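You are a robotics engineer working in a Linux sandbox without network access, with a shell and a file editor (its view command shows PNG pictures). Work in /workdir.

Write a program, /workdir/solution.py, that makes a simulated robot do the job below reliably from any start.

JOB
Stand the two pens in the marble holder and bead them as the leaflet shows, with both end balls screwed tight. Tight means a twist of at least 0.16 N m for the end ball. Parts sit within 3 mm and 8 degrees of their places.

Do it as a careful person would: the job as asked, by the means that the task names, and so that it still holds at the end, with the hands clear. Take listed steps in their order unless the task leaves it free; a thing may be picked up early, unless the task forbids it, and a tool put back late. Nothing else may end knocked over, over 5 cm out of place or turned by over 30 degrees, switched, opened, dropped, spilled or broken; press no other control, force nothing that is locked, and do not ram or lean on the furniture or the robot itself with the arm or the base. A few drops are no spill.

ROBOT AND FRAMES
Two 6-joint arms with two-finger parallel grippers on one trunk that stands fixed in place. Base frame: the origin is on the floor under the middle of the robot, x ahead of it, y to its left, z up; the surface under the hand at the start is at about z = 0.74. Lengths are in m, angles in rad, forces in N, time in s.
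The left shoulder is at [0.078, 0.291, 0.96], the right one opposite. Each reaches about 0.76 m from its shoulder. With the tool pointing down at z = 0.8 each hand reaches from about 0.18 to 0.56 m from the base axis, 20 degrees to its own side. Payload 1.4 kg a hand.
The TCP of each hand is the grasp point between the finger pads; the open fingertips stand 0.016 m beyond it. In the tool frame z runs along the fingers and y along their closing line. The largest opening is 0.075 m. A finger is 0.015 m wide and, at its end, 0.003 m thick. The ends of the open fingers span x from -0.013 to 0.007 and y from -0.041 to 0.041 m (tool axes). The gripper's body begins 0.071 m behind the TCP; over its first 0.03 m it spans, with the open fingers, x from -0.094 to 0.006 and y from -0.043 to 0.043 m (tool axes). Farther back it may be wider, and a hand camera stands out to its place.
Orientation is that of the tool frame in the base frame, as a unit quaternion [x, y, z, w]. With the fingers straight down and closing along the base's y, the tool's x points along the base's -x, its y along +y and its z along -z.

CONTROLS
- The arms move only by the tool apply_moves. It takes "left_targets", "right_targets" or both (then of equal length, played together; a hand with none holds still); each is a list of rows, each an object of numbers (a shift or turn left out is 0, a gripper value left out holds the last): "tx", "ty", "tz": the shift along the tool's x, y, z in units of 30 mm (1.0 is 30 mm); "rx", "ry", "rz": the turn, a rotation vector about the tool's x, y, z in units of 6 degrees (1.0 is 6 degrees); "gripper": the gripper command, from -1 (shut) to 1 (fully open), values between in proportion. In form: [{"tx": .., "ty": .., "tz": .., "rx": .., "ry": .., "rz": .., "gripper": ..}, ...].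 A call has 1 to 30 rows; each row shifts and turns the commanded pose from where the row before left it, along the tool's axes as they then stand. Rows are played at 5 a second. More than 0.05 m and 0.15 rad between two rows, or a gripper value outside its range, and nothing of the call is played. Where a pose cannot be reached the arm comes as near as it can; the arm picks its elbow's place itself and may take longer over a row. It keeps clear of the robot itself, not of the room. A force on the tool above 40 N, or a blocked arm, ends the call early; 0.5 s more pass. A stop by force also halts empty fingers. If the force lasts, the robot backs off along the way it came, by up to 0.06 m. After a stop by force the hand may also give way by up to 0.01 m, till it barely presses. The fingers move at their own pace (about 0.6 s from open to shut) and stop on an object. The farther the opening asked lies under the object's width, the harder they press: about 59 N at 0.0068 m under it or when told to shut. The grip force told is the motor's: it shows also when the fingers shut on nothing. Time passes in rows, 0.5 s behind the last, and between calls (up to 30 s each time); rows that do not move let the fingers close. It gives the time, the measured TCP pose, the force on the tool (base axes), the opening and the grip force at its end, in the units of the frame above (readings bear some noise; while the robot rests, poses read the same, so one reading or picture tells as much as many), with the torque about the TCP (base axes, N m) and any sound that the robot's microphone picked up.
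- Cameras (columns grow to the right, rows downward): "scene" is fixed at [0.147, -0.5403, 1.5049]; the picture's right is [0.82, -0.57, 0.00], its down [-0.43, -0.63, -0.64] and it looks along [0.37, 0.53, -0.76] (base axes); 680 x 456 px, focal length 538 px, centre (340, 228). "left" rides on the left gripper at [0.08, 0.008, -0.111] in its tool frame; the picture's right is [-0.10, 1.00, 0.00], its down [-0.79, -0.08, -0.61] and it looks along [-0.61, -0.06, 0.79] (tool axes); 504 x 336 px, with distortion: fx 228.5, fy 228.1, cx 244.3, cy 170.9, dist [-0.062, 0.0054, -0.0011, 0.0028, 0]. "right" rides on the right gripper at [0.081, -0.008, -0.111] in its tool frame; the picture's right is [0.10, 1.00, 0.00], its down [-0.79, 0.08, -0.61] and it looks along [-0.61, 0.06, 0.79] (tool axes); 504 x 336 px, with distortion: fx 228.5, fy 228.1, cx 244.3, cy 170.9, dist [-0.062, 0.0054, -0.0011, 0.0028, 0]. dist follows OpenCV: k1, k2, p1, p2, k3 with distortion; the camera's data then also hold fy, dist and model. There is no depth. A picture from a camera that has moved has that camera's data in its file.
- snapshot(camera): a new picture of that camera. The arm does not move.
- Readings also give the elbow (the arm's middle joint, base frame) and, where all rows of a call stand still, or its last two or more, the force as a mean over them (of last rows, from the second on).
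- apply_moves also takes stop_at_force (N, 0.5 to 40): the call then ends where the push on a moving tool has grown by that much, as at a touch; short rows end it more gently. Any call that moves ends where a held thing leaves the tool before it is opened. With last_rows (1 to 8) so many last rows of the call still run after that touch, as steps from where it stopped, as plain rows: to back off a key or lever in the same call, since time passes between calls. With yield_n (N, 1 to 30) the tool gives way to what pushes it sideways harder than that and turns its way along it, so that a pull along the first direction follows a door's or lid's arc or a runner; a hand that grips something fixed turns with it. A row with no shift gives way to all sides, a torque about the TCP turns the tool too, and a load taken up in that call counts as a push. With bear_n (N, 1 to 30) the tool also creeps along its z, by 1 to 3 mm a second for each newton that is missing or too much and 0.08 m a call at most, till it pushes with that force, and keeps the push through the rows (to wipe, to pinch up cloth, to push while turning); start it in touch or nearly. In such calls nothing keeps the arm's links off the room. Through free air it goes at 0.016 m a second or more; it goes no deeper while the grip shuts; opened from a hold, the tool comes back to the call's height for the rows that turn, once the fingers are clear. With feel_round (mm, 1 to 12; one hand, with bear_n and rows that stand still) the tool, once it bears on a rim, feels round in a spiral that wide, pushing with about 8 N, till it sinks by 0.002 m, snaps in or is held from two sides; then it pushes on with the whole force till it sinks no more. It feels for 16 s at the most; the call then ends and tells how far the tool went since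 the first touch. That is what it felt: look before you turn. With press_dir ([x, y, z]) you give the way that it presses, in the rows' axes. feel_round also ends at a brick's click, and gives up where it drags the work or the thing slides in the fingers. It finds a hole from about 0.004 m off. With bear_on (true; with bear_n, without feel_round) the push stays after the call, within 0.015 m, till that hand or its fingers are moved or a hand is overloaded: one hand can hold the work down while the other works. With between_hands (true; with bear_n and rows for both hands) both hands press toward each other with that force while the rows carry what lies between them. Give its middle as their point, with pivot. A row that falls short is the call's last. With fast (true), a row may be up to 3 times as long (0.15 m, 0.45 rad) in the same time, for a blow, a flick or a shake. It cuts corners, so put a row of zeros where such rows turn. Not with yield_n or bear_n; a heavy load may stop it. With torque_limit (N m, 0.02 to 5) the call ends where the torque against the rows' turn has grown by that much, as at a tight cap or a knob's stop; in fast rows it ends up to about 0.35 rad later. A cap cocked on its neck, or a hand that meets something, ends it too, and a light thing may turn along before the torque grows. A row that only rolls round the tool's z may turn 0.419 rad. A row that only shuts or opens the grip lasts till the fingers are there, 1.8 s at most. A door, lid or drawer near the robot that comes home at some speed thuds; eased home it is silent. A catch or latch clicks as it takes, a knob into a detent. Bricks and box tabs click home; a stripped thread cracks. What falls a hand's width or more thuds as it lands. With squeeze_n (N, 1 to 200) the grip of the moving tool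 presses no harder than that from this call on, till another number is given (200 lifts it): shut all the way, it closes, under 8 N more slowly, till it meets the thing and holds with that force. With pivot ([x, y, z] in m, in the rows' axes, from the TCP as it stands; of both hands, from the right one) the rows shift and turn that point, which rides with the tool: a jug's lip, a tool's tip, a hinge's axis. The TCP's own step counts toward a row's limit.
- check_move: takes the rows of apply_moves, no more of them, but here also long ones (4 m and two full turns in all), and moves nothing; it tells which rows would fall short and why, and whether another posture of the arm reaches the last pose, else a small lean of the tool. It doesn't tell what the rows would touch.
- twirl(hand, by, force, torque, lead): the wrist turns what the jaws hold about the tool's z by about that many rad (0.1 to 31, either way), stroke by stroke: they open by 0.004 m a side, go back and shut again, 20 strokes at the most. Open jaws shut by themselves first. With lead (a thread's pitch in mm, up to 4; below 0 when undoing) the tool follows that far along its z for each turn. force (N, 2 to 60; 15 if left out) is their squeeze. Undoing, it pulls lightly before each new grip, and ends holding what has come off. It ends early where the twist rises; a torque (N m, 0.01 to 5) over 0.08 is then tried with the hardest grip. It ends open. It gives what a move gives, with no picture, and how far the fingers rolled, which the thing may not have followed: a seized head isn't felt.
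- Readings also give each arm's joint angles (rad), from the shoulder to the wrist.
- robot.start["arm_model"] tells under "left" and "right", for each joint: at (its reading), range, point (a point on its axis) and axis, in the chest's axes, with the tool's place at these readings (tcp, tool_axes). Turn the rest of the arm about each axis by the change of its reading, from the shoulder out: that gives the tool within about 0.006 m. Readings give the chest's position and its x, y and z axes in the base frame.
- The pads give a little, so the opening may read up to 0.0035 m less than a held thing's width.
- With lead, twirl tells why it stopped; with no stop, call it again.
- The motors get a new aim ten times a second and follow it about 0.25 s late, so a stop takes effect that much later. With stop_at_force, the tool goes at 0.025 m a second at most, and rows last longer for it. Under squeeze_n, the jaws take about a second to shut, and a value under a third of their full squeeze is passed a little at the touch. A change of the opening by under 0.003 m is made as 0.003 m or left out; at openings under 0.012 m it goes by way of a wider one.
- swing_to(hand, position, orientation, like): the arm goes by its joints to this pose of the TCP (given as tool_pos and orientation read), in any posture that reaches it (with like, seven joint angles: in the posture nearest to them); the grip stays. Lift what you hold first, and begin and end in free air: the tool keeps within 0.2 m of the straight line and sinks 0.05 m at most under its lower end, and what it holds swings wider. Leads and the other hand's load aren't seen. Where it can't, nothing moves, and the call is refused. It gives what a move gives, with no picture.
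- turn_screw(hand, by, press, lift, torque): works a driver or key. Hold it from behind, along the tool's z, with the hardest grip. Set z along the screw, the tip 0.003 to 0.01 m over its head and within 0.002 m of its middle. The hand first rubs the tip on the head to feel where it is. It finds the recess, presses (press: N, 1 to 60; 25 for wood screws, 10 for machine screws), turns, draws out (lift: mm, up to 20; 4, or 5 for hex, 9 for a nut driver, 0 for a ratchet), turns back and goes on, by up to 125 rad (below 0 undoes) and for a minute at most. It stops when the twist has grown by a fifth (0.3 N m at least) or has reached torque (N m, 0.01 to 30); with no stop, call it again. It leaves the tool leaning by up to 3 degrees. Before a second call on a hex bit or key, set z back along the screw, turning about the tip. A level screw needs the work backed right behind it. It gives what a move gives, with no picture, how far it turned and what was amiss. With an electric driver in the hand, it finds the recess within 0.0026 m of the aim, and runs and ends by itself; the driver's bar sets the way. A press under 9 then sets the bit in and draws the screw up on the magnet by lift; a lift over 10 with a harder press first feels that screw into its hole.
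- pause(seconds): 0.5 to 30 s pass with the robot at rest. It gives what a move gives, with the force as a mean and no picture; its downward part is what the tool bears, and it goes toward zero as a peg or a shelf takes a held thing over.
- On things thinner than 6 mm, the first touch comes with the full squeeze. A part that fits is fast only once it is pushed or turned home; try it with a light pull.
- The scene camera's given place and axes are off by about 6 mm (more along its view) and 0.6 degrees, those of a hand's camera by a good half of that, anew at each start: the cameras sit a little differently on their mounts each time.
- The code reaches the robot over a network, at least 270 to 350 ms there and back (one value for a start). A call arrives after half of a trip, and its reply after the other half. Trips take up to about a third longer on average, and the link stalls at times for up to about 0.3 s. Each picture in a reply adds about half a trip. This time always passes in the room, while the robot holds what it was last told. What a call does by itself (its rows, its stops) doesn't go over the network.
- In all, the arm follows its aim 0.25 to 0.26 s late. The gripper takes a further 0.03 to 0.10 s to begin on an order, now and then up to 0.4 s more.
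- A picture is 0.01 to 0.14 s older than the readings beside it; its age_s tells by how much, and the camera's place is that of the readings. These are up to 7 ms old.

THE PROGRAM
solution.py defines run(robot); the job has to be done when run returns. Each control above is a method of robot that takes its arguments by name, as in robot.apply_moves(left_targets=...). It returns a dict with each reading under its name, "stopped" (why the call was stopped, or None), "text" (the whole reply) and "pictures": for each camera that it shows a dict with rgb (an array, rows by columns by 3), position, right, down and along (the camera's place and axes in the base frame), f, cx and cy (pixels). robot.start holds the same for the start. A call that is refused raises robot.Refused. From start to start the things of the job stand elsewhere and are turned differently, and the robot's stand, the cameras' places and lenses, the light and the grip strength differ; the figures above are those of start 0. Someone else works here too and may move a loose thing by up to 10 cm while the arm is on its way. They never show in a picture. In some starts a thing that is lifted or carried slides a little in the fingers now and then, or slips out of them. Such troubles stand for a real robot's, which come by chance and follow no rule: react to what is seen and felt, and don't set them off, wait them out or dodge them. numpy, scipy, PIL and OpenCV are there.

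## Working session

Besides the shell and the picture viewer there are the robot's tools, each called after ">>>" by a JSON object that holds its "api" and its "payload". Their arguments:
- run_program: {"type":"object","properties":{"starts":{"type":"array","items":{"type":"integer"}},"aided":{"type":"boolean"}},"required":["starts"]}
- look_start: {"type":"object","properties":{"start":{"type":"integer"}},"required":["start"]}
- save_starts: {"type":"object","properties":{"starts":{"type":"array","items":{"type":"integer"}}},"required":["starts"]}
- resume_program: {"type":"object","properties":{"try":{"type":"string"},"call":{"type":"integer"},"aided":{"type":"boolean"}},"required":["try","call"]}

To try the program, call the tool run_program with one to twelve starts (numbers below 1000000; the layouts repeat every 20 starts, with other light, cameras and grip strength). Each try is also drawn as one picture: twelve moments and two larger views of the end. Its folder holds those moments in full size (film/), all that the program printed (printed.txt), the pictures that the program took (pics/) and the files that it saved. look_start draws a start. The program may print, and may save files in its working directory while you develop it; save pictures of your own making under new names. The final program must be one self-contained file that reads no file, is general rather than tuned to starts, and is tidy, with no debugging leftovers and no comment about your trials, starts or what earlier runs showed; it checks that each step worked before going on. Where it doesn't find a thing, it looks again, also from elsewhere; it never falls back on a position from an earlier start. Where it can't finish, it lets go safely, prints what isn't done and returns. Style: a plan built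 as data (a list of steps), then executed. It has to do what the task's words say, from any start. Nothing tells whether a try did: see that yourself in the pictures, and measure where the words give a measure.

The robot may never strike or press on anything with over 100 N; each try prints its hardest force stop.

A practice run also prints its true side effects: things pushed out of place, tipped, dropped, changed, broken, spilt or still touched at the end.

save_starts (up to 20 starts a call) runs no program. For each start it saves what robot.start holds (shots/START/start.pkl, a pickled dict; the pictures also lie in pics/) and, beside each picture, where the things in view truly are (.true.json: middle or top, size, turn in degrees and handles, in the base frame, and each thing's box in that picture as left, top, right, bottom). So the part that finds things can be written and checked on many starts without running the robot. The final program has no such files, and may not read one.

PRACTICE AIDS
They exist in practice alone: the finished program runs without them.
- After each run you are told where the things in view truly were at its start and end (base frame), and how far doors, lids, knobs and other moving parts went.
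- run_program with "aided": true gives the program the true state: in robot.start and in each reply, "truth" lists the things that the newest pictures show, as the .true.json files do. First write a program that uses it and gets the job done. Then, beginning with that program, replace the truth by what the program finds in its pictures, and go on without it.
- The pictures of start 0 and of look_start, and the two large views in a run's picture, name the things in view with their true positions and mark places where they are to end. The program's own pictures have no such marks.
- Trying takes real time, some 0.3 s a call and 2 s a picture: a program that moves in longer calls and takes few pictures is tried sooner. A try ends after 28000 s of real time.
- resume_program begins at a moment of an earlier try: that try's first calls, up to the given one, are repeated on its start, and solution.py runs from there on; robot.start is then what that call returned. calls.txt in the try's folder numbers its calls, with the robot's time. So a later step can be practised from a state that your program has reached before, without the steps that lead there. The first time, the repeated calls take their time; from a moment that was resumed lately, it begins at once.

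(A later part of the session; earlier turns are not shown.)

```bash
cd /workdir; cat src/p5_plan.py
```

```text
# ----------------------------------------------------------------------------------------------
# Choosing poses
# ----------------------------------------------------------------------------------------------

HEADINGS, PITCHES = degrees_from(-180, 170, 10), degrees_from(-35, 50, 5)
ROD_IN_SIGHT = np.radians(-11)  # at a lower pitch, a held bead hides the rod from the hand's camera

# Poses of the left hand (x, y, z, then heading, pitch and roll in degrees); the right one mirrors them.
PARKED = (0.27, 0.40, 1.05, 10, 30, 0)
SURVEY = [(0.39, 0.29, 0.95, 5, 22, 0), (0.39, 0.32, 0.94, -70, 20, -5), (0.42, 0.08, 0.93, -105, 0, 15),
          (0.38, -0.04, 0.93, -45, 10, 0), (0.38, -0.02, 0.95, 0, 25, -5), (0.21, -0.07, 0.92, 10, 5, 5),
          (0.23, 0.13, 0.98, 10, 25, -5), (0.35, 0.12, 0.92, 55, -10, -20), (0.28, 0.07, 0.92, 5, 35, -20),
          (0.30, 0.28, 0.92, -45, -10, 25)]
UNKNOWN_TABLE = Box(np.array([0.5, 0.0, TABLE]), (0.35, 0.6, 0.12))

HOVER, NEAR = 0.06, 0.022
PEN_GRIP, PEN_OPENING, PEN_PITCHES = 0.033, 0.024, degrees_from(65, 85, 10)
PEN_HANG = PEN_GRIP - PEN_TIP
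NOMINAL_SPOT = np.array([0.0, 0.0, 0.011])
BALL_SPOT, BALL_OPENING = np.array([-0.001, 0.0, 0.009]), 0.027
BARREL_SPOT, BARREL_OPENING, HOLD_PITCHES = np.array([-0.001, 0.0, 0.0115]), 0.026, degrees_from(66, 74, 4)
LONGEST_STROKE, SHORTEST_STROKE = np.radians(130), np.radians(35)
HANDY, HOLDER_SHIFT = np.array([0.34, 0.0, TABLE]), 0.035


def posture(arm, x, y, z, heading, pitch, roll):
    axes = attitude(*np.radians([-arm.side * heading, pitch, -arm.side * roll]))
    return arm.joints_for(np.array([x, -arm.side * y, z]), axes)[0]


def rises(*heights):
    return np.array(heights)[:, None, None] * UP


def approach(axes, length):
    """Shifts of a tool from where it grips back along its fingers."""
    return -np.array([0, 0.002, length / 2, length])[:, None, None] * axes[..., 2]


def bead_spot(pitch, height, shift):
    """Where in the tool frame to hold a bead whose middle is that high above the fingers' floor."""
    x = -0.001 + 0.003 * np.sin(pitch) + shift
    corner = np.where(pitch > 0, 0.006, -0.007)
    depth = (height - 0.0018 - (corner - x) * np.sin(pitch)) / np.cos(pitch)
    return np.stack([x, 0 * x, 0.016 - np.minimum(depth, 0.007)], -1)


def barrel_grip(pitch):
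    """Where along a standing pen to hold it, so that the fingers stay under the lowest bead."""
    return -0.017 + 0.043 * (pitch - HOLD_PITCHES[0])


def bead_opening(name):
    return KINDS[name].width + 0.009


def upright_attitudes(axes, axis):
    """The tool attitudes in which a thing, gripped with these axes, has its axis upright."""
    lean = np.cross(axis, UP)
    righted = turn(unit(lean) * np.arctan2(norm(lean), axis[2])) @ axes
    return turn(HEADINGS[:, None] * UP) @ righted


def pen_rating(axes, ways):
    """A held pen is best watched along the closing line of the fingers, and a little from above."""
    return 3 * dot(ways, np.cross(axes[:, 1], UP))**2 + 3 * (ways[:, 2] - 0.45)**2


def bead_rating(axes, ways):
    """A held bead is best watched from the side and a little from the front, past the finger."""
    ahead = np.cross(axes[:, 1], UP)
    azimuth = np.arccos(np.clip(dot(unit(ways * [1, 1, 0]), ahead), -1, 1))
    return 2 * np.minimum((azimuth - 0.95)**2, 0.15 + (azimuth - 1.9)**2) + 3 * (ways[:, 2] - 0.15)**2


def longest_run(flags):
    """The first index and the length of the longest unbroken run of true flags."""
    edges = np.flatnonzero(np.diff(np.r_[0, flags, 0])).reshape(-1, 2)
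    return max(((first, last - first) for first, last in edges), key=lambda run: run[1], default=(0, 0))


@dataclass
class Grasp:
    """How an arm takes a thing: the tool's axes, the gripped spot in the tool frame, the opening."""
    arm: Arm
    axes: np.ndarray
    spot: np.ndarray
    opening: float
    cost: float

    def tool_at(self, point):
        """Where the TCP is when the gripped spot is at this point."""
        return point - self.axes @ self.spot


@dataclass
class Screwing:
    """One hand's hold on a pen's barrel, and the stroke of the other one on the end ball."""
    hold: Grasp
    turner: Arm
    pitch: float
    headings: np.ndarray
    cost: float


@dataclass
class HolderShift:
    """A grasp, whose spot is the holder's middle, and the pose to which the holder is to be drawn."""
    grasp: Grasp
    pose: np.ndarray
    cost: float


def cheapest(options):
    """The option that costs least, or None if none can be done."""
    return min((option for option in options if np.isfinite(option.cost)),
               key=lambda option: option.cost, default=None)


class Planner:
    """Tries out many poses of a hand and picks those with most room to limits and obstacles."""

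    def __init__(self, motion, scene):
        self.motion, self.scene, self.arms = motion, scene, motion.arms
        self.shunned = {arm: [] for arm in self.arms}

    def costs(self, arm, points, axes, shifts, opening, obstacles):
        """For each tool pose a cost, infinite if it can't be taken at all of the shifts.

        The first shift may nearly touch; room at the second is rewarded. The other arm is parked.
        Postures like those in which something has just gone wrong cost more.
        """
        q, slack = arm.joints_for(points + shifts, axes)
        slack, other = slack.min(0), self.motion.other(arm)
        cost = np.full(len(axes), np.inf)
        free = np.flatnonzero(slack > 0.06)
        for part in np.array_split(free, len(free) // 60 + 1) if len(free) else ():
            room = arm.clearance(q[:, part], opening, obstacles)
            own = arm.self_clearance(q[:, part], opening, other, posture(other, *PARKED)).min(0)
            cost[part] = np.where((room.min(0) > 0.0005) & (own > 0.002),
                                  2 * np.maximum(0.35 - slack[part], 0) + 20 * np.maximum(0.015 - own, 0)
                                  + 150 * np.maximum(0.006 - room[1], 0), np.inf)
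        return cost + sum(0.6 * np.exp(-(norm(q[0] - bad) / 0.4)**2) for bad in self.shunned[arm])

    def table_grasps(self, arm, bead, place):
        """Grasps for a bead at a place, each with the index of its pitch."""
        heading, index, shift = grid(HEADINGS + heading_of(bead.axis), range(len(PITCHES)), [0, -0.0035, 0.0025])
        pitch = PITCHES[index]
        axes, opening = attitude(heading, pitch), bead_opening(bead.name)
        spots = bead_spot(pitch, place[2] - min(self.scene.floor_at(place), BOARD_TOP), shift)
        cost = np.where(spots[:, 2] < 0.0148, 0, np.inf)
        for tried in (shift == 0, shift != 0):
            tried &= np.isfinite(cost)
            cost[tried] = self.costs(arm, place - dot(axes, spots[:, None])[tried], axes[tried],
                                     rises(0, 0.005, NEAR, HOVER), opening + 0.001, self.scene.obstacles(bead))
            if np.isfinite(cost[tried]).sum() > 60:
                cost[shift != 0] = np.inf
        cost += 100 * np.maximum(spots[:, 2] - 0.012, 0) + 0.4 * (pitch - 0.3)**2 + 200 * np.abs(shift)
        return [(Grasp(arm, axes[i], spots[i], opening, cost[i]), index[i]) for i in np.flatnonzero(np.isfinite(cost))]

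    def threading_costs(self, arm, pen, name, axes, spot=NOMINAL_SPOT):
        """The costs of tool attitudes for lowering a bead onto a standing pen."""
        top = pen.at(ROD_END) + KINDS[name].foot * UP
        depth = pen.lowering(name)
        return self.costs(arm, top - axes @ spot, axes, rises(-depth, 0.002 - depth, 0.0, 0.03),
                          bead_opening(name), self.scene.obstacles(pen))

    def threading_pitches(self, pen, name):
        """For each arm and pitch, the cost of threading; less where there is a choice of headings."""
        costs = {}
        for arm in self.arms:
            cost = self.threading_costs(arm, pen, name, attitude(*grid(HEADINGS, PITCHES)))
            cost = np.sort(cost.reshape(len(HEADINGS), -1), 0)
            costs[arm] = np.where(PITCHES > ROD_IN_SIGHT, cost[0] + 0.1 * np.minimum(cost[1:8], 1).sum(0), np.inf)
        return costs

    def bead_grasp(self, bead, place, threading):
        """A grasp of an upright bead with which it can be threaded, given the costs of that."""
        return cheapest(replace(grasp, cost=grasp.cost + later[index])
                        for arm, later in threading.items() if np.isfinite(later).any()
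                        for grasp, index in self.table_grasps(arm, bead, place))

    def free_places(self, near, room, but):
        """Places on the bare table with room round them, handiest first."""
        points = area_grid(TABLE, np.array([[0.26, -0.3], [0.5, 0.3]]), 0.02).reshape(-1, 3)
        gap = np.min([box.distance(points + 0.008 * UP) for box in self.scene.obstacles(but)], 0)
        cost = norm((points - HANDY) * [2, 1, 1]) + 0.3 * norm(points - near) - 3 * np.minimum(gap, 0.06)
        free = self.scene.on_table(points, 0.06) & (gap > room)
        return points[free][np.argsort(cost[free])]

    def transfer(self, bead, threading):
        """How to pick a bead up and where and how to set it down so that it is easier to thread.

        If it can't be stood upright in one go, it is laid so that this can be done next.
        """
        picks = [grasp for arm in self.arms for grasp, _ in self.table_grasps(arm, bead, bead.middle)]
        upright, best = replace(bead, axis=UP), (np.inf,)
        with self.scene.without(bead):
            for spot in self.free_places(bead.middle, 0.025, None)[:48:4] if picks else ():
                place = spot + (bead.kind.foot + 0.001) * UP
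                later = self.bead_grasp(upright, place, threading)
                for arm in self.arms if later else ():
                    own = [grasp for grasp in picks if grasp.arm is arm]
                    puts = [grasp for grasp, _ in self.table_grasps(arm, upright, place)] if own else []
                    if puts:
                        best = min(best, self.best_pair(bead, own, puts, place, later.cost), key=lambda b: b[0])
                if best[0] < 1.5:
                    break
        return best[1:] if np.isfinite(best[0]) else None

    @staticmethod
    def best_pair(bead, picks, puts, place, later):
        """The pick and the put, out of these, that leave a bead most nearly upright."""
        held = np.array([bead.axis @ grasp.axes for grasp in picks])
        axes = np.einsum("pij,gj->gpi", np.array([grasp.axes for grasp in puts]), held)
        tilt = np.arccos(np.clip(np.abs(axes[..., 2]) if bead.kind.mirrored else axes[..., 2], -1, 1))
        crosswise = np.abs(np.cross(unit((place - picks[0].arm.base) * [1, 1, 0]), axes)[..., 2])
        cost = np.where(tilt < 0.22, 4 * tilt, 5 + 2 * crosswise + 8 * np.abs(tilt - np.arccos(bead.axis[2])))
        cost += np.add.outer([grasp.cost for grasp in picks], [grasp.cost for grasp in puts]) / 2 + later / 2
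        i, k = np.unravel_index(np.argmin(cost), cost.shape)
        return cost[i, k], picks[i], puts[k], place

    def pen_grasps(self, arm, pen):
        """Grasps of a lying pen's rod, with which it stands upright at one of the pens' pitches."""
        spin, pitch, depth = grid(HEADINGS, PEN_PITCHES, [0.011, 0.007, 0.003])
        axes = frame_along(pen.axis) @ attitude(spin, pitch)
        spots = np.stack([-0.001 + 0 * depth, 0 * depth, 0.016 - depth], -1)
        cost = self.costs(arm, pen.at(PEN_GRIP) - dot(axes, spots[:, None]), axes,
                          rises(0, 0.005, NEAR, HOVER), PEN_OPENING, self.scene.obstacles(pen))
        cost += 60 * (0.011 - depth) + np.abs(axes[:, 2, 1]) + np.abs(pitch - PEN_PITCHES[1])
        return [(Grasp(arm, axes[i], spots[i], PEN_OPENING, cost[i]), pitch[i])
                for i in np.flatnonzero(np.isfinite(cost))]

    def insertion_costs(self, arm, hole, axes, spot=NOMINAL_SPOT):
        """The costs of tool attitudes for standing a pen in a hole and drawing the hand back."""
        grip = self.scene.hole(hole) + (STANDING + PEN_GRIP - HOLDER_TOP) * UP
        shifts = np.concatenate([approach(axes, 0.03), np.broadcast_to(rises(0.075), (1, len(axes), 3))])
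        return self.costs(arm, grip - axes @ spot, axes, shifts, PEN_OPENING, self.scene.obstacles())

    def pen_grasp(self, pen, hole):
        options = []
        for arm in self.arms:
            later = self.insertion_costs(arm, hole, attitude(*grid(HEADINGS, PEN_PITCHES)))
            later = dict(zip(PEN_PITCHES, later.reshape(len(HEADINGS), -1).min(0)))
            options += [replace(grasp, cost=grasp.cost + later[pitch]) for grasp, pitch in self.pen_grasps(arm, pen)]
        return cheapest(options)

    def screwing(self, pen):
        """The hold on a standing pen's barrel that leaves the other hand the longest stroke."""
        options, obstacles = [], self.scene.obstacles(pen)
        headings, pitches = degrees_from(-180, 175, 5), degrees_from(0, 60, 10)
        turning, (heading, slope) = attitude(*grid(headings, pitches)), grid(HEADINGS, HOLD_PITCHES)
        holding, along = attitude(heading, slope), barrel_grip(slope)
        ball, barrel = pen.at(BALL_LOOSE) - turning @ BALL_SPOT, pen.at(along[:, None]) - holding @ BARREL_SPOT
        for arm in self.arms:
            other = self.motion.other(arm)
            holds = self.costs(other, barrel, holding, approach(holding, 0.045), BARREL_OPENING, obstacles)
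            holds += 3 * (HOLD_PITCHES.max() - slope)
            turns = self.costs(arm, ball, turning, rises(-0.004, -0.002, 0.03), BALL_OPENING, obstacles)
            able = np.flatnonzero(turns < 0.9)
            q = arm.joints_for(ball[able], turning[able])[0]
            for i in np.argsort(holds)[:min(30, np.isfinite(holds).sum()) if len(able) else 0]:
                free = np.zeros(len(turning), bool)
                free[able] = arm.self_clearance(q, BALL_OPENING, other, other.joints_for(barrel[i], holding[i])[0],
                                                2 * BARREL_RADIUS) > 0.001
                hold = Grasp(other, holding[i], BARREL_SPOT, BARREL_OPENING, holds[i])
                for k, pitch in enumerate(pitches):
                    first, count = longest_run(free[k::len(pitches)])
                    spare = max(count - 1 - int(LONGEST_STROKE / np.radians(5)), 0)
                    run = slice(first + spare // 2, first + count - (spare + 1) // 2)
                    if count and np.ptp(headings[run]) > SHORTEST_STROKE:
                        cost = (hold.cost + 0.5 * pitch + 3 / np.ptp(headings[run]) - 0.02 * spare
                                + turns[k::len(pitches)][run].mean())
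                        options.append(Screwing(hold, arm, pitch, headings[run][::-1], cost))
        return cheapest(options)

    def screwing_cost(self, pose):
        """How hard it will be to screw on both end balls with the holder at this pose."""
        with self.scene.finished(pose):
            return max(plan.cost if plan else np.inf for plan in map(self.screwing, self.scene.pens.values()))

    def holder_shift(self):
        """A grasp across the holder and a pose close by at which the hands get at the pens better."""
        scene, now = self.scene, self.scene.holder_pose()
        obstacles = scene.obstacles(scene.holder, *(pen for pen in scene.pens.values() if pen.hole))
        side, pitch, along = grid([0, np.pi], degrees_from(-20, 70, 10), [0, -0.025, 0.025, -0.05, 0.05])
        axes = attitude(now[2] + side, pitch)
        spots = 0.01 * UP + along[:, None] * level(now[2])
        foot = np.stack(grid(np.linspace(-1, 1, 14), np.linspace(-1, 1, 7), [0]), -1) * HOLDER_HALF
        options = []
        for way, spin in zip(*grid(degrees_from(-60, 60, 30), degrees_from(-22, 22, 22))):
            shift = HOLDER_SHIFT * level(heading_of(HANDY - scene.holder.middle) + way)
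            pose = now + np.r_[shift[:2], spin]
            swept = np.vstack([(now + share * (pose - now)) * [1, 1, 0] + [0, 0, TABLE + 0.008]
                               + foot @ turn((now[2] + share * spin) * UP).T for share in (0.5, 1)])
            if min(box.distance(swept).min() for box in obstacles) < 0.006 or not scene.on_table(swept, 0).all():
                continue
            later, change = self.screwing_cost(pose), turn(spin * UP)
            for arm in self.arms:
                cost = later + 10 * np.abs(along) + 0.4 * (pitch - 0.3)**2 + sum(
                    self.costs(arm, scene.holder.middle + moved + spots @ skew.T, skew @ axes,
                               rises(0, 0.005, NEAR, HOVER), FULLY_OPEN, scene.obstacles(scene.holder)) / 2
                    for moved, skew in ((0, np.eye(3)), (shift, change)))
                i = np.argmin(cost)
                options.append(HolderShift(Grasp(arm, axes[i], -spots[i] @ axes[i], FULLY_OPEN, 0), pose, cost[i]))
        return cheapest(options)

    def viewpoints(self, arm, target, distances, pitches, ups, sides):
        """Free postures whose camera shows a target that far above the picture's middle, and their eyes."""
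        heading, pitch, distance, up, side = grid(degrees_from(-150, 150, 15), np.radians(pitches), distances,
                                                  np.radians(ups), np.radians(sides))
        wanted = (up > 0.1) | (np.abs(side) < 0.2)
        axes, rays = attitude(heading, pitch)[wanted], unit(np.c_[np.tan(side), -np.tan(up), 1 + 0 * up])[wanted]
        point, lens = arm.mount()
        eyes = target - dot(axes, (rays @ lens.T)[:, None]) * distance[wanted, None]
        q, slack = arm.joints_for(eyes - axes @ point, axes)
        free = np.flatnonzero(slack > 0.12)
        obstacles = self.scene.obstacles()
        free = free[arm.clearance(q[free], FULLY_OPEN, obstacles) > 0.018] if len(free) else free
        return q[free], eyes[free]

    def outlooks(self, target, distance, elevation, earlier, screens):
        """Arms and postures for a look down at a target from a side not yet tried, best first."""
        options = []
        for arm in self.arms:
            q, eyes = self.viewpoints(arm, target, distance * np.array([1, 1.25, 1.6, 2.1]),
                                      [-25, -10, 5, 20, 35, 50], [10, 24], [-22, 0, 22])
            ways = unit(eyes - target)
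            cost = (2 * np.log(norm(eyes - target) / distance) + 2 * (np.arcsin(ways[:, 2]) - elevation)**2
                    + 0.1 * norm(q - arm.q) + sum(2 * np.exp(-norm(ways - way) / 0.5) for way in earlier)
                    + 2 * bool(len(arm.load)))
            for box in screens:
                cost += 10 * box.hides(target + 0.004 * UP, eyes)
            other = self.motion.other(arm)
            best = np.argsort(cost)[:40]
            best = best[arm.self_clearance(q[best], FULLY_OPEN, other, posture(other, *PARKED)) > 0.01]
            options += [(cost[i], arm, q[i]) for i in best[:3]]
        return [option[1:] for option in sorted(options, key=lambda option: option[0])]

    def watched(self, grasp, attitudes, costs, place, target, rating):
        """The best attitude for holding a thing at a place, and some postures for watching the target.

        rating(axes, ways) tells how badly a hand in that attitude is seen from those directions.
        """
        arm, other = grasp.arm, self.motion.other(grasp.arm)
        q, eyes = self.viewpoints(other, target, [0.18, 0.2, 0.23, 0.27, 0.32], range(0, 81, 10), [3, 12], [-5, 5])
        ways = unit(eyes - target)
        in_line = np.abs(unit(ways * [1, 1, 0]) @ self.scene.holder.axes[:, 0]) > 0.93
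        plain = 8 * (norm(eyes - target) - 0.18) + in_line + sum(
            3 * box.hides(target, eyes) for box in self.scene.screens() if box.distance(target) > 0.02)
        options = []
        for i in np.argsort(costs)[:np.isfinite(costs).sum()]:
            working = place - attitudes[i] @ grasp.spot + rises(-0.035, -0.012, 0.01, 0.03)[:, 0]
            working = arm.joints_for(working, attitudes[i])[0]
            cost = costs[i] + plain + rating(attitudes[i], ways)
            middles, radii = arm.balls(arm.true_chain(working.mean(0)), arm.width)
            for middle, radius in zip(middles[radii > 0.0105], radii[radii > 0.0105]):
                cost += 5 * Box(middle, (0, 0, 0), radius=0.8 * radius).hides(target, eyes)
            options.append((costs[i] + 9, i, []))
            order = np.argsort(cost)[:np.count_nonzero(cost < min(options)[0] + 0.3)]
            for part in np.array_split(order, len(order) // 60 + 1) if len(order) else ():
                free = part[np.min([other.self_clearance(q[part], FULLY_OPEN, arm, at) for at in working], 0) > 0.01]
                if len(free):
                    options.append((cost[free[0]], i, free[:4]))
                    break
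        if not options:
            raise Trouble(f"the {arm.name} hand cannot get there the way it holds the part")
        _, best, posts = min(options)
        note("watched", _, costs[best], np.degrees(heading_of(attitudes[best][:, 1])) - 90, len(posts))
        return attitudes[best], q[posts]
```

```bash
cd /workdir; cat src/p7_hands.py
```

```text
# ----------------------------------------------------------------------------------------------
# Handling
# ----------------------------------------------------------------------------------------------

GENTLE, FULL = 25, 200
GAP, TEST_PULL, OVER_BALL = 0.008, 0.02, 0.028
TIGHT = 0.18

# Where to aim, one try after the other, beside the place that the pictures give: ahead and to the side.
NUDGES = [(0, 0), (0, 0), (1, 0), (-1, 0), (0, 1), (0, -1), (0, 0), (1.5, 0), (-1.5, 0)]


class Hands(Observer):
    """The skills: picking up, putting down, standing a pen, threading and screwing."""

    def __init__(self, robot):
        super().__init__(robot)
        self.held = self.grasp = self.origin = None

    def hold(self, thing, grasp):
        """Note what a hand holds now, as balls in its tool frame."""
        self.held, self.grasp = thing, grasp
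        if isinstance(thing, Pen):
            along = np.linspace(PEN_TIP + 0.004, ROD_END, 14)[:, None] - PEN_GRIP
            grasp.arm.load = np.c_[grasp.spot + along * thing.axis @ grasp.axes, [0.006] * len(along)]
        else:
            grasp.arm.load = np.r_[grasp.spot, thing.kind.foot][None]

    def held_pose(self):
        """Where the gripped spot is now, and the axis of the held thing."""
        tcp, axes = self.grasp.arm.pose()
        return tcp + axes @ self.grasp.spot, axes @ self.grasp.axes.T @ self.held.axis

    def release(self):
        self.last_seen = self.held_pose()[0]
        self.motion.grip(self.grasp.arm, self.grasp.opening)
        self.held, self.grasp.arm.load = None, np.zeros((0, 4))

    def still_held(self):
        width = 2 * ROD_RADIUS if isinstance(self.held, Pen) else self.held.kind.width
        return max(width - 0.006, 0.0012) < self.grasp.arm.width < width + 0.002

    def check_grip(self):
        """Raise if the thing is not between the fingers, or has slipped out."""
        if not self.still_held():
            name, arm = self.held.name, self.grasp.arm
            note("width", arm.width * 1e3)
            self.release()
            raise Trouble(f"the {arm.name} hand does not hold the {name}")

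    def lift(self, arm, height):
        point = arm.pose()[0]
        self.motion.slide(arm, point + min(0.015, height) * UP, touch=25)
        self.motion.slide(arm, point + height * UP, pace=STEADY)

    def withdraw(self, arm):
        """Free a hand from close quarters: back along its fingers if they lie flat and are empty, else up."""
        loaded = len(arm.load) > 0
        if not loaded and arm.squeeze > 5:
            self.motion.grip(arm, min(arm.width + 0.014, FULLY_OPEN))
        if arm.clearance(arm.q, arm.width, self.obstacles()) < 0.015:
            point, axes = arm.pose()
            way = -axes[:, 2] if axes[2, 2] > -0.55 and not loaded else UP
            steps = point + np.arange(0.01, 0.065, 0.01)[:, None] * way
            reachable = np.cumprod(arm.joints_for(steps, axes)[1] > 0.02).sum()
            if reachable:
                self.motion.slide(arm, steps[reachable - 1], touch=20)

    def descend(self, arm, point, axes, touch, pace=SLOW, within=np.inf):
        """Go down to a pose, or till something is touched. Gives how far above it the tool ends.

        The joints' friction can feign a touch, so within a height it goes on as long as it gains ground.
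        """
        short = (arm.pose()[0] - point)[2]
        while True:
            stopped = self.motion.slide(arm, point, axes, pace, touch)
            before, short = short, (arm.pose()[0] - point)[2]
            if not stopped or not 0.002 < short < min(before - 0.001, within):
                return short

    def reach_for(self, grasp, point, sighted):
        """Bring the open hand round a spot of a lying thing. sighted(view) gives the spot anew, or None."""
        arm, motion = grasp.arm, self.motion
        self.park(motion.other(arm))
        self.go(arm, arm.joints_for(grasp.tool_at(point) + HOVER * UP, grasp.axes)[0])
        motion.grip(arm, grasp.opening)
        for height in (HOVER, NEAR):
            motion.slide(arm, grasp.tool_at(point) + height * UP, grasp.axes, touch=20)
            found = sighted(self.snap(arm))
            point = point if found is None else found
        motion.settle(arm, grasp.tool_at(point) + NEAR * UP, 0.001)
        if self.descend(arm, grasp.tool_at(point), grasp.axes, 12) > 0.003:
            raise Trouble("the fingers met something on the way down")
        motion.settle(arm, grasp.tool_at(point), 0.0008)
        tcp, axes = arm.pose()
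        self.origin = axes, point
        return replace(grasp, axes=axes, spot=(point - tcp) @ axes * [1, 0, 1])

    def pick_bead(self, bead, grasp):
        def sighted(view):
            if not self.scene.outline_in_sight(view, bead):
                return None
            if not self.scene.sight(view, bead, 0.005):
                raise Trouble(f"the {bead.name} is no longer where it was")
            self.calibration.adjust()
            ray = view.axes @ bead.mark.sightings[-1][1]
            return view.eye + ray * dot(ray, bead.middle - view.eye)

        grasp = self.reach_for(grasp, bead.middle, sighted)
        for squeeze in (GENTLE, FULL):
            self.motion.grip(grasp.arm, 0, squeeze)
        self.scene.beads.remove(bead)
        self.hold(bead, grasp)
        self.lift(grasp.arm, HOVER)
        self.check_grip()
        note("picked", bead.name, grasp.arm.name, grasp.spot * 1e3, grasp.arm.width * 1e3)

    def pick_pen(self, pen, grasp):
        views = []

        def sighted(view):
            views.append(view)
            fit = self.scene.fit_pen(pen, views, 0.001)
            note("pen fit", fit)
            if fit < 0.2 and view.shows(pen.middle, self.scene.screens()):
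                raise Trouble(f"the {pen.name} pen is no longer where it was")
            return pen.at(PEN_GRIP)

        grasp = self.reach_for(grasp, pen.at(PEN_GRIP), sighted)
        self.motion.grip(grasp.arm, 0, FULL)
        del self.scene.pens[pen.name]
        self.hold(pen, grasp)
        self.lift(grasp.arm, HOVER)
        self.check_grip()
        note("picked", pen.name, grasp.arm.name, grasp.spot * 1e3, grasp.arm.width * 1e3)

    def put_down(self, axes, place):
        """Set the held thing down, with the gripped spot at about this place."""
        arm, thing = self.grasp.arm, self.held
        point = place - axes @ self.grasp.spot
        self.park(self.motion.other(arm))
        self.go(arm, arm.joints_for(point + HOVER * UP, axes)[0], STEADY)
        self.check_grip()
        self.motion.slide(arm, point + 0.008 * UP, axes)
        self.descend(arm, point - 0.002 * UP, axes, 7, CREEP)
        middle, axis = self.held_pose()
        self.release()
        self.lift(arm, HOVER)
        if isinstance(thing, Pen):
            self.scene.pens[thing.name] = Pen(thing.name, middle - PEN_GRIP * axis, axis)
        else:
            self.scene.add_bead(thing.name, middle)

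    def shift_holder(self, shift):
        """Grip the holder across its width and draw it over the table to a new pose."""
        scene, arm = self.scene, shift.grasp.arm

        def sighted(view):
            pose = scene.track_holder([view])
            return None if pose is None else np.r_[pose[:2], scene.holder.middle[2]]

        grasp = self.reach_for(shift.grasp, scene.holder.middle, sighted)
        self.motion.grip(arm, 0, FULL)
        if abs(arm.width - 2 * HOLDER_HALF[1]) > 0.005:
            raise Trouble(f"the {arm.name} hand missed the holder")
        axes = turn((shift.pose - scene.holder_pose())[2] * UP) @ grasp.axes
        scene.set_holder(shift.pose)
        self.motion.slide(arm, scene.holder.middle - axes @ grasp.spot + 0.002 * UP, axes, CREEP)
        self.motion.grip(arm, FULLY_OPEN)
        self.lift(arm, HOVER)

    def line_up(self, axes, point, cameras, offset, tolerance):
        """Where the tool has to be to have the held thing over its target, starting from a guess.

        offset(view) tells how far across the view the target lies from the thing, or gives None.
        """
        arm = self.grasp.arm
        for _ in range(3):
            self.motion.slide(arm, point, axes)
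            self.motion.settle(arm, point, 0.0012)
            tcp, views = arm.pose()[0], [self.snap(camera) for camera in cameras]
            seen = [(sideways(view, self.held_pose()[0]), offset(view)) for view in views]
            seen = [(side, shift + dot(side, tcp - point)) for side, shift in seen if shift is not None]
            if not seen:
                raise Trouble("the target is not where it was")
            sides, shifts = map(np.array, zip(*seen))
            point = point + np.linalg.solve(sides.T @ sides + 0.02 * np.eye(3), sides.T @ shifts)
            note("line up", (point - tcp) * 1e3)
            if norm((point - tcp)[:2]) < tolerance:
                break
        return point

    def tries(self, axes, point, cameras, offset, step):
        """Line the held thing up anew for each try, and give where to aim and how hard to touch."""
        ways = np.array([np.cross(axes[:, 1], UP), axes[:, 1] * [1, 1, 0]])
        for number, nudge in enumerate(NUDGES):
            point = self.line_up(axes, point, cameras, offset, step)
            yield point + step * (nudge @ ways), 7 + 0.7 * number

    def take_positions(self, target, axes, posts):
        """Bring the held thing high over its target and post the other hand. Gives the cameras to use."""
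        arm, other = self.grasp.arm, self.motion.other(self.grasp.arm)
        self.park(other)
        self.go(arm, arm.joints_for(target - axes @ self.grasp.spot, axes)[0], STEADY)
        self.check_grip()
        for post in posts:
            path = self.motion.route(other, post, self.obstacles())
            if path is not None:
                with suppress(OutOfReach):
                    self.motion.follow(other, path, FAST)
                self.open_wide(other)
                return [arm, other]
        note("NO POST")
        return [arm]

    def bring_pen_over(self, side):
        """Hold the pen upright over a hole, whichever way it has turned in the fingers."""
        arm, hole = self.grasp.arm, self.scene.hole(side)
        for _ in range(3):
            attitudes = upright_attitudes(self.grasp.axes, self.held.axis)
            load, arm.load = arm.load, arm.load[:0]
            costs = self.planner.insertion_costs(arm, side, attitudes, self.grasp.spot)
            arm.load = load
            axes, posts = self.planner.watched(self.grasp, attitudes, costs, hole + (PEN_HANG + GAP) * UP,
                                              hole + 0.03 * UP, pen_rating)
            watch = self.take_positions(hole + (PEN_HANG + 0.03) * UP, axes, posts)
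            axis, fit = fit_held_pen(self.snap(watch[-1]), self.held.name, *self.held_pose(), arm.pose()[1][:, 1])
            note("held pen", axis, fit)
            if fit < 0.2:
                raise Trouble(f"the {self.held.name} pen cannot be made out in the hand")
            self.hold(replace(self.held, axis=axis), replace(self.grasp, axes=arm.pose()[1]))
            if axis[2] > np.cos(0.05):
                return axes, watch
        raise Trouble(f"the {self.held.name} pen keeps turning in the fingers")

    def insert_pen(self, side):
        """Stand the held pen in a hole. Gives an arm whose camera has it in sight."""
        axes, watch = self.bring_pen_over(side)
        scene, pen, grasp, arm, length = self.scene, self.held, self.grasp, self.grasp.arm, PEN_HANG

        def offset(view):
            spot, axis = self.held_pose()
            shift, fit = fit_lean(view, Pen(pen.name, spot - PEN_GRIP * axis, axis), PEN_TIP, [], 0.012)
            pose = scene.track_holder([view])
            note("pen", view.arm.name, shift * 1e3, fit)
            if pose is None or fit < 0.2:
                return None
            hole = np.r_[pose[:2], 0] + side * HOLE_OFFSET * level(pose[2])
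            return dot(hole - spot + length * axis, sideways(view, spot)) - shift

        guess = scene.hole(side) + GAP * UP + length * pen.axis - axes @ grasp.spot
        for point, touch in self.tries(axes, guess, watch[1:], offset, 0.003):
            self.motion.settle(arm, point, 0.001)
            short = self.descend(arm, point - (GAP + HOLE_DEPTH) * pen.axis, axes, touch + 3, within=HOLE_DEPTH - 0.004)
            note("inserted", short * 1e3, arm.force)
            if short < 0.015 or not self.still_held():
                break
            self.lift(arm, point[2] - arm.pose()[0][2])
        else:
            raise Trouble(f"the {pen.name} pen does not go into its hole")
        self.release()
        scene.pens[pen.name] = Pen(pen.name, pen.middle, pen.axis, side)
        scene.set_holder(scene.holder_pose())
        self.motion.slide(arm, arm.pose()[0] - 0.035 * axes[:, 2])
        return watch[-1]

    def slip_on(self, pen):
        """Lower the held bead or end ball onto a pen's rod. Gives an arm whose camera has it in sight."""
        scene, name, grasp, arm = self.scene, self.held.name, self.grasp, self.grasp.arm
        attitudes = upright_attitudes(grasp.axes, self.held.axis)
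        costs = self.planner.threading_costs(arm, pen, name, attitudes, grasp.spot)
        above = pen.at(ROD_END) + (KINDS[name].foot + GAP) * UP
        axes, posts = self.planner.watched(grasp, attitudes, costs, above, above - 0.025 * UP, bead_rating)
        watch = self.take_positions(above + 0.02 * UP, axes, posts)

        def offset(view):
            middle = fit_bead(view, name, *self.held_pose(), 0.004, arm)
            held = Box(self.held_pose()[0], (0, 0, 0), radius=0.8 * KINDS[name].foot)
            shift, fit = fit_lean(view, pen, ROD_END, scene.screens(pen) + [held], 0.007)
            note("rod", view.arm.name, shift * 1e3, fit)
            note("tints", pen_tints(view, pen, scene.screens(pen) + [held]))
            if middle is None or fit < 0.2 or (pen_tints(view, pen, scene.screens(pen) + [held]) < 0.4).all():
                return None
            return dot(pen.at(ROD_END) - middle, sideways(view, middle)) + shift

        for point, touch in self.tries(axes, above - axes @ grasp.spot, watch, offset, 0.0015):
            self.motion.settle(arm, point - 0.005 * UP)
            note("before", (arm.pose()[0] - point) * 1e3, np.cross(axes[:, 1], UP))
            depth = pen.lowering(name) + 0.003 * (name == "end ball")
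            short = self.descend(arm, point - (GAP + depth) * UP, axes, touch, within=depth - 0.004)
            note("lowered", short * 1e3, arm.force, (arm.pose()[0] - point) * 1e3)
            if not self.still_held():
                break
            if self.ball_has_caught(pen, watch) if name == "end ball" else short < depth - 0.007:
                break
        else:
            raise Trouble(f"the {name} does not go onto the rod")
        self.release()
        pen.beads.append(name)
        self.lift(arm, max(above[2] + 0.02 - arm.pose()[0][2], 0.03))
        return watch[-1]

    def ball_has_caught(self, pen, cameras):
        """Pull lightly at the held end ball. If it has caught on the thread, the pen comes up with it."""
        arm = self.grasp.arm
        low, axes = arm.pose()
        self.motion.slide(arm, low + TEST_PULL * UP)
        raised = replace(pen, middle=pen.middle + (arm.pose()[0] - low)[2] * UP)
        screens = self.scene.screens(pen) + [Box(self.held_pose()[0], (0, 0, 0), radius=0.008)]
        lead = 0
        for view in map(self.snap, cameras):
            lead += np.nansum(pen_tints(view, raised, screens) - pen_tints(view, pen, screens))
            note("pull", view.arm.name, pen_tints(view, raised, screens), pen_tints(view, pen, screens))
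        if lead > 0:
            self.descend(arm, low, axes, 7)
        return lead > 0

    def sight_ball(self, ball, arm):
        """Tie the calibration to an end ball on its pen, as this arm's camera sees it now."""
        view = self.snap(arm)
        found = fit_bead(view, ball.name, ball.middle, UP, 0.006)
        if found is not None:
            ball.mark.sightings.append((view, view.ray_to(found), 0.2))
            self.calibration.adjust()
        return found is not None

    def hover(self, plan, middle, heading):
        axes = attitude(heading, plan.pitch)
        with suppress(OutOfReach):
            self.go(plan.turner, plan.turner.joints_for(middle - axes @ BALL_SPOT + OVER_BALL * UP, axes)[0])

    def survey_ball(self, pen, plan, place):
        """Look at a pen's end ball from along the stroke, ending above the stroke's beginning."""
        ball, seen = Bead("end ball", self.scene.new_mark(place)), 0
        for heading in plan.headings[[-1, len(plan.headings) // 2, 0]]:
            self.hover(plan, ball.middle, heading)
            seen += self.sight_ball(ball, plan.turner)
        if seen < 2:
            raise Trouble(f"the {pen.name} pen's end ball is not where it was")
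        note("ball at", ball.middle * 1e3, (ball.middle - place) * 1e3)
        return ball

    def hold_barrel(self, pen, plan, ball):
        grasp, arm, motion = plan.hold, plan.hold.arm, self.motion
        along = barrel_grip(np.arccos(-grasp.axes[2, 2]))
        leaning = replace(pen, axis=unit(ball.middle - self.scene.hole(pen.hole)))
        leaning.middle = ball.middle - pen.seats()[-1] * leaning.axis
        point = grasp.tool_at(leaning.at(along))
        self.go(arm, arm.joints_for(point - 0.045 * grasp.axes[:, 2], grasp.axes)[0])
        motion.grip(arm, grasp.opening)
        motion.slide(arm, point - 0.02 * grasp.axes[:, 2], grasp.axes)
        view = self.snap(arm)
        shift, fit = fit_lean(view, leaning, along, [self.scene.holder], 0.006)
        note("barrel", shift * 1e3, fit)
        if fit < 0.2:
            raise Trouble(f"the {pen.name} pen is not where it was")
        point = point + shift * sideways(view, pen.middle)
        motion.slide(arm, point, grasp.axes, touch=12)
        motion.settle(arm, point)
        motion.grip(arm, 0, FULL)
        note("holding", arm.width * 1e3, arm.force)
        if abs(arm.width - 2 * BARREL_RADIUS) > 0.0025:
            raise Trouble(f"the {arm.name} hand missed the {pen.name} pen's barrel")

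    @staticmethod
    def arc(plan, middle, heading):
        """Joints, and their slack, that swing the turning hand round the ball's axis to a heading."""
        arm, centre = plan.turner, plan.headings.mean()
        now = centre + heading_of(arm.pose()[1][:, 1] @ turn((centre + np.pi / 2) * UP))
        axes = attitude(np.linspace(now, heading, int(abs(heading - now) / 0.08) + 2), plan.pitch)
        return arm.joints_for(middle - axes @ BALL_SPOT, axes)

    def stroke(self, plan, middle, end, pace, twist=None):
        """Swing the turning hand to one end of the stroke. Tells if a twist stopped it."""
        path = self.arc(plan, middle, plan.headings[end])[0]
        return self.motion.follow(plan.turner, path[1:], pace, start=path[0], torque_limit=twist)

    def trim_stroke(self, plan, middle):
        """Shorten the stroke till the arm can make it beside the other one, with a little to spare."""
        self.hover(plan, middle, plan.headings.mean())
        for end, spare in ((0, 0.06), (-1, -0.06)):
            while not all(slack.min() > 0.01 and self.motion.can_follow(plan.turner, path) for path, slack in (
                    self.arc(plan, middle + rise * UP, plan.headings[end] + spare) for rise in (-0.004, OVER_BALL))):
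                plan.headings = np.delete(plan.headings, end)
                note("trimmed", end, len(plan.headings))
                if len(plan.headings) < 5:
                    raise Trouble(f"the {plan.turner.name} hand has no room to turn")

    def screw_down(self, pen, plan):
        """Hold a pen's barrel and turn its end ball, stroke by stroke, till it is tight."""
        arm, motion = plan.turner, self.motion
        self.park(plan.hold.arm)
        ball = self.survey_ball(pen, plan, pen.at(pen.seats()[-1]))
        self.park(arm)
        self.hold_barrel(pen, plan, ball)
        motion.grip(arm, BALL_OPENING)
        self.trim_stroke(plan, ball.middle)
        top = self.survey_ball(pen, plan, ball.middle).middle
        axes = attitude(plan.headings[0], plan.pitch)
        self.descend(arm, top - axes @ BALL_SPOT, axes, 12)
        stops, seat, enough = 0, pen.seats()[-1], max(pen.turns, THREAD_TURNS) + 2
        while stops < 3:
            middle = top - (seat - pen.seats()[-1]) * UP
            motion.settle(arm, middle - arm.pose()[1] @ BALL_SPOT, 0.0008)
            motion.grip(arm, 0, FULL)
            if abs(arm.width - KINDS["end ball"].width + 0.001) > 0.003:
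                raise Trouble(f"the {arm.name} hand missed the {pen.name} pen's end ball")
            begun = arm.pose()[1]
            stops = stops + 1 if self.stroke(plan, middle, -1, STEADY, TIGHT) else 0
            pen.turns += norm(turn_vector(arm.pose()[1] @ begun.T)) / (2 * np.pi)
            note("stroke", pen.turns, stops, arm.width * 1e3, arm.squeeze, arm.force, arm.torque[2], plan.hold.arm.width * 1e3)
            motion.grip(arm, BALL_OPENING)
            if pen.turns > enough:
                raise Trouble(f"the {pen.name} pen's end ball does not get tight")
            self.stroke(plan, middle, 0, FAST)
        if pen.turns < THREAD_TURNS - 1:
            raise Trouble(f"the {pen.name} pen's end ball sticks before it is home")
        self.lift(arm, 0.03)
        self.withdraw(plan.hold.arm)
```

```bash
cd /workdir; cat src/p6_look.py src/p8_job.py
```

```text
# ----------------------------------------------------------------------------------------------
# Looking
# ----------------------------------------------------------------------------------------------


class Observer:
    """Takes pictures, and keeps the calibration and the scene up to date with them."""

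    def __init__(self, robot):
        self.motion = Motion(robot)
        self.arms = self.motion.arms
        self.calibration = Calibration(self.arms)
        self.scene = Scene(self.calibration)
        self.planner = Planner(self.motion, self.scene)
        self.last_seen = HANDY

    def obstacles(self, *but):
        return self.scene.obstacles(*but) if self.scene.table else [UNKNOWN_TABLE]

    def go(self, arm, q, pace=FAST):
        self.motion.travel(arm, q, self.obstacles(), pace)

    def park(self, arm):
        q = posture(arm, *PARKED)
        if np.abs(q - arm.q).max() > 0.08:
            self.go(arm, q)

    def open_wide(self, arm):
        if arm.width < FULLY_OPEN - 0.005 and not len(arm.load):
            self.motion.grip(arm, FULLY_OPEN)

    def snap(self, arm):
        picture = self.motion.call("snapshot", camera=arm.name)["pictures"][arm.name]
        arm.note_mount(picture)
        self.calibration.views.append(View(arm, self.motion.other(arm), picture))
        return self.calibration.views[-1]

    def look(self, arm, *but):
        """Take a picture and refine the calibration with the lying beads that it shows."""
        view = self.snap(arm)
        for bead in self.scene.beads:
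            if bead not in but:
                self.scene.sight(view, bead, 0.004)
        self.calibration.adjust()
        return view

    def look_at(self, target, distance, elevation=1.0, earlier=(), *but):
        """A picture of a place from above, from another side than the earlier pictures."""
        ways = [unit(view.eye - target) for view in earlier]
        for arm, q in self.planner.outlooks(target, distance, elevation, ways, self.scene.screens(*but)):
            self.park(self.motion.other(arm))
            path = self.motion.route(arm, q, self.obstacles())
            if path is not None:
                with suppress(OutOfReach):
                    self.motion.follow(arm, path, FAST)
                self.open_wide(arm)
                return self.look(arm, *but)
        raise Trouble("no camera can be brought to look there")

    def survey(self):
        """Look over the table with both cameras, calibrate the arms and find what is there."""
        for arm in self.arms[::-1]:
            self.park(arm)
        views = []
        for arm in self.arms:
            own = []
            for pose in SURVEY:
                self.go(arm, posture(arm, *pose))
                own.append(self.snap(arm))
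            self.park(arm)
            views += own
        self.make_sense_of(views)

    def make_sense_of(self, views):
        scene, calibration = self.scene, self.calibration
        for arm in self.arms:
            own = [view for view in views if view.arm is arm]
            arm.error[:] = 0
            arm.error[LENS_SHIFT] = arm.expected_error[LENS_SHIFT] = fit_mount(own)
            for view in own:
                view.place()
            arm.table_tone += table_tone(own)
        scene.pens, calibration.marks = {}, []
        calibration.bootstrap(views)
        for _ in range(2):
            scene.beads, calibration.marks = [], []
            scene.find_holder(views)
            scene.find_furnishing(views)
            for name in PEN_TONES:
                if name not in scene.pens:
                    scene.find_pen(name, views)
            scene.find_beads(views, [name for name, kind in KINDS.items() for _ in range(kind.wanted)])
            miss = calibration.adjust(4)
        note("survey", miss, len(scene.beads))
        if miss > 1.5 or len(scene.beads) < 8:
            scene.table = None
            raise Trouble("the pictures of the table do not agree")

    def tidy_up(self):
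        for view in self.calibration.views:
            view.forget()

    def look_round(self, target, distance, count, *but):
        views = []
        for _ in range(count):
            views.append(self.look_at(target, distance, 1.0, views, *but))
        return views

    def search(self, near, find):
        """Look round a place, then over the whole table, till find(views, area) has a result to give."""
        everywhere = np.stack(grid([0.3, 0.5], [-0.28, -0.06, 0.16, 0.34], [TABLE]), -1)
        for place in [near] + sorted(everywhere, key=lambda place: norm(place - near)):
            self.tidy_up()
            try:
                views = self.look_round(np.r_[place[:2], TABLE], 0.3, 3)
            except Trouble:
                continue
            found = find(views, place[:2] + np.array([[-0.17], [0.17]]))
            if found:
                return found
        raise Trouble("it is nowhere to be seen")

    def check_holder(self):
        """Look where the holder is, keeping clear of wherever it may be. Tells if it has been moved."""
        scene, old = self.scene, self.scene.holder
        tall = any(pen.hole for pen in scene.pens.values())
        scene.keep_out = [Box(old.middle, (0.12, 0.09, 0.14 if tall else 0.02), old.axes, 0.02)
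                          if old else UNKNOWN_TABLE]
        try:
            pose = scene.track_holder([self.look_at(old.middle + HOLDER_HALF[2] * UP, 0.26)]) if old else None
            if pose is None:
                self.search(old.middle if old else HANDY, scene.find_holder)
            else:
                scene.set_holder(pose)
        finally:
            scene.keep_out = []
        return pose is None or norm(scene.holder.middle - old.middle) > 0.004

    def confirm(self, pen, camera):
        """Whether a pen is seen standing with its newest part, by this camera or else from elsewhere."""
        views = [self.snap(camera)]
        while True:
            screens = self.scene.screens(pen)
            shares = pen_tints(views[-1], pen, screens)
            bare = bool(pen.beads) and pen.beads[-1] != "end ball" and bare_rod_fit(views[-1], pen, screens) > 0.28
            note("confirm", views[-1].arm.name, shares, bare)
            if shares[-1] > 0.6 and np.nanmean(shares) > 0.6 and not bare:
                return True
            if len(views) == 4:
                return False
            if len(views) == 1:
                self.check_holder()
            views.append(self.look_at(pen.at(pen.stack_top()), 0.2, 0.4, views, pen))

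    def locate_pen(self, name):
        """Look closely at a lying pen, and search for it if it is not where it was."""
        scene = self.scene
        near = scene.pens[name].at(-0.02) if name in scene.pens else self.last_seen
        for _ in range(3):
            if name in scene.pens:
                near = scene.pens[name].at(-0.02)
                views = self.look_round(near, 0.22, 2)
                if scene.find_pen(name, views, near[:2] + np.array([[-0.08], [0.08]]), scene.pens.pop(name).axis):
                    return scene.pens[name]
            self.search(near, lambda views, area: scene.find_pen(name, views, area))
        raise Trouble(f"the {name} pen cannot be made out")

    def examine(self, bead):
        """Look closely at a lying bead for its place and its axis. False if it is not there."""
        scene, views, fit = self.scene, [], None
        bead.mark = scene.new_mark(bead.middle)
        for elevation in (1.15, 0.7, 1.3, 0.9):
            views.append(self.look_at(bead.middle, 0.18, elevation, views, bead))
            if scene.sight(views[-1], bead, 0.008):
                self.calibration.adjust()
            if len(views) - len(bead.mark.sightings) > 1:
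                break
            fit = scene.fit_axis(bead, views) if len(bead.mark.sightings) > 1 else None
            if fit and fit[2] > 0.02:
                break
        if not fit:
            return False
        bead.mark.sightings.clear()
        bead.mark, bead.axis = scene.new_mark(fit[0]), fit[1]
        for view in views:
            scene.sight(view, bead, 0.002)
        self.calibration.adjust()
        note("examined", bead.name, bead.middle, bead.axis, fit[2], len(views))
        return True

    def locate_bead(self, name, wanted_at):
        """The lying bead of this kind nearest to a place, closely looked at. It is searched for if need be."""
        scene = self.scene
        bead = min((bead for bead in scene.beads if bead.name == name),
                   key=lambda bead: norm(bead.middle - wanted_at), default=None)
        if bead:
            if self.examine(bead):
                return bead
            scene.beads.remove(bead)
            self.last_seen = bead.middle
        scene.decoys = []
        for _ in range(4):
            bead, = self.search(self.last_seen, lambda views, area: scene.find_beads(views, [name], area))
            if self.examine(bead):
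                return bead
            scene.beads.remove(bead)
            scene.decoys += bead.boxes()
        raise Trouble(f"the {name} cannot be made out")


# ----------------------------------------------------------------------------------------------
# The job
# ----------------------------------------------------------------------------------------------

ATTEMPTS = 6
LEFT, RIGHT = 1, -1


class Job(Hands):
    """The steps of the plan. Each can be begun anew after trouble, and goes on from where it had got to."""

    def __init__(self, robot):
        super().__init__(robot)
        self.holder_shifted = False

    def place_holder(self):
        """Leave the holder where it is, unless the hands could not screw the balls on there."""
        self.check_holder()
        self.bring_holder_in_reach()

    def bring_holder_in_reach(self):
        if self.holder_shifted or np.isfinite(self.planner.screwing_cost(self.scene.holder_pose())):
            return
        self.put_back()
        shift = self.planner.holder_shift()
        note("shift", shift and (shift.pose - self.scene.holder_pose(), shift.cost))
        if shift:
            self.shift_holder(shift)
            self.holder_shifted = True
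            self.check_holder()

    def clear_the_way(self):
        """Move the parts that the hands could no longer get at once the pens stand."""
        with self.scene.finished(self.scene.holder_pose()):
            barred = [bead for bead in self.scene.beads if bead.name not in SPARES
                      and not any(self.planner.table_grasps(arm, bead, bead.middle) for arm in self.arms)]
            threading = [self.planner.threading_pitches(self.scene.pens["gold"], bead.name) for bead in barred]
        for barred_bead, costs in zip(barred, threading):
            bead = self.locate_bead(barred_bead.name, barred_bead.middle)
            transfer = self.planner.transfer(bead, costs)
            note("barred", bead.name, bool(transfer))
            if transfer:
                self.move_bead(bead, *transfer)

    def hole_on(self, side):
        """The hole that is on the robot's left or right, or the one that is still free."""
        taken = [pen.hole for pen in self.scene.pens.values() if pen.hole]
        return -taken[0] if taken else side * (1 if self.scene.holder.axes[1, 0] > 0 else -1)

    def stand(self, name, side):
        camera = self.arms[0]
        if name not in self.scene.pens or not self.scene.pens[name].hole:
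            if not self.held:
                pen = self.locate_pen(name)
                grasp = self.planner.pen_grasp(pen, self.hole_on(side))
                if not grasp:
                    raise Trouble(f"the {name} pen is out of reach")
                self.pick_pen(pen, grasp)
            camera = self.insert_pen(self.hole_on(side))
        if not self.confirm(self.scene.pens[name], camera):
            del self.scene.pens[name]
            raise Trouble(f"the {name} pen does not stand in the holder")

    def move_bead(self, bead, pick, put, place):
        self.pick_bead(bead, pick)
        self.put_down(put.axes, place)

    def fetch(self, name, pen):
        """Pick up a bead so that it can be threaded, setting it down elsewhere first if need be."""
        threading = self.planner.threading_pitches(pen, name)
        for _ in range(4):
            bead = self.locate_bead(name, self.scene.holder.middle)
            grasp = self.planner.bead_grasp(bead, bead.middle, threading) if bead.axis[2] > 0.99 else None
            if grasp:
                return self.pick_bead(bead, grasp)
            transfer = self.planner.transfer(bead, threading)
            if not transfer:
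                raise Trouble(f"the {name} is out of reach")
            self.move_bead(bead, *transfer)
        raise Trouble(f"the {name} will not stand upright")

    def thread(self, pen_name, name, place):
        """Put a bead or end ball on a pen, on top of as many others as its place says."""
        pen, camera = self.scene.pens[pen_name], self.arms[0]
        if len(pen.beads) == place:
            if not self.held:
                self.fetch(name, pen)
            camera = self.slip_on(pen)
        if not self.confirm(pen, camera):
            pen.beads.pop()
            raise Trouble(f"the {name} is not on the {pen_name} pen")

    def tighten(self, pen_name):
        pen = self.scene.pens[pen_name]
        self.check_holder()
        plan = self.planner.screwing(pen)
        if not plan:
            raise Trouble(f"the hands cannot both get at the {pen_name} pen")
        self.screw_down(pen, plan)

    def inspect(self):
        self.check_holder()
        for pen in self.scene.pens.values():
            if not self.confirm(pen, self.arms[0]):
                raise Trouble(f"the {pen.name} pen does not look as it should")

    def free_hands(self):
        """Draw both hands out of close quarters, the upper one first, and see if they still hold a part."""
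        self.motion.call("pause", seconds=0.5)
        if self.held and not self.still_held():
            self.release()
        for arm in sorted(self.arms, key=lambda arm: -arm.pose()[0][2]):
            self.withdraw(arm)

    def put_back(self):
        if self.held:
            self.put_down(*self.origin)

    def recover(self):
        """Get ready for another attempt. A part stays in the hand only if the holder was the trouble."""
        for arm in self.arms:
            self.planner.shunned[arm].append(arm.q)
        self.free_hands()
        if self.scene.table:
            if not self.check_holder():
                self.put_back()
            self.bring_holder_in_reach()

    def attempt(self, step):
        """Carry out a step, with further attempts after trouble. Tells whether it is done."""
        self.planner.shunned = {arm: [] for arm in self.arms}
        for number in range(ATTEMPTS):
            self.tidy_up()
            note("STEP", step.action.__name__, *step.arguments)
            try:
                if number:
                    self.recover()
                step.action(self, *step.arguments)
                return True
            except Trouble as trouble:
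                print(f"Trouble: {trouble}.")
        return False

    def stand_clear(self):
        """Put back whatever is held and take both hands away, as far as that can safely be done."""
        for action, *arguments in ([self.free_hands], [self.put_back], *([self.park, arm] for arm in self.arms)):
            try:
                action(*arguments)
            except Trouble as trouble:
                print(f"Trouble: {trouble}.")


class Step(NamedTuple):
    """A line of the plan. If a vital one cannot be done, the job ends there."""
    text: str
    action: Callable
    arguments: tuple = ()
    vital: bool = True


BEADS = {"gold": ("pink round", "white disc", "green melon", "white disc", "pink round"),
         "purple": ("teal round", "yellow hexagon", "brown barrel", "orange hexagon")}
SPARES = ("red hexagon", "blue round", "black disc")
PLAN = [
    Step("find the parts", Job.survey),
    Step("have the holder within reach", Job.place_holder),
    Step("move parts that the pens would bar", Job.clear_the_way, vital=False),
    Step("stand the gold pen in the holder", Job.stand, ("gold", LEFT)),
    Step("stand the purple pen in the holder", Job.stand, ("purple", RIGHT)),
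    *(Step(f"thread a {bead} on the {pen} pen", Job.thread, (pen, bead, place))
      for pen, beads in BEADS.items() for place, bead in enumerate(beads)),
    Step("set an end ball on the gold pen", Job.thread, ("gold", "end ball", len(BEADS["gold"]))),
    Step("screw the gold pen's end ball tight", Job.tighten, ("gold",), vital=False),
    Step("set an end ball on the purple pen", Job.thread, ("purple", "end ball", len(BEADS["purple"]))),
    Step("screw the purple pen's end ball tight", Job.tighten, ("purple",)),
    Step("see that both pens look as in the leaflet", Job.inspect),
]


def run(robot):
    job, undone = Job(robot), list(PLAN)
    try:
        for step in PLAN:
            if job.attempt(step):
                undone.remove(step)
            elif step.vital:
                break
            else:
                job.stand_clear()
    finally:
        job.stand_clear()
        if undone:
            print("Not done: " + "; ".join(step.text for step in undone) + ".")
        else:
            print("Both pens stand beaded in the holder, with their end balls tight.")
```

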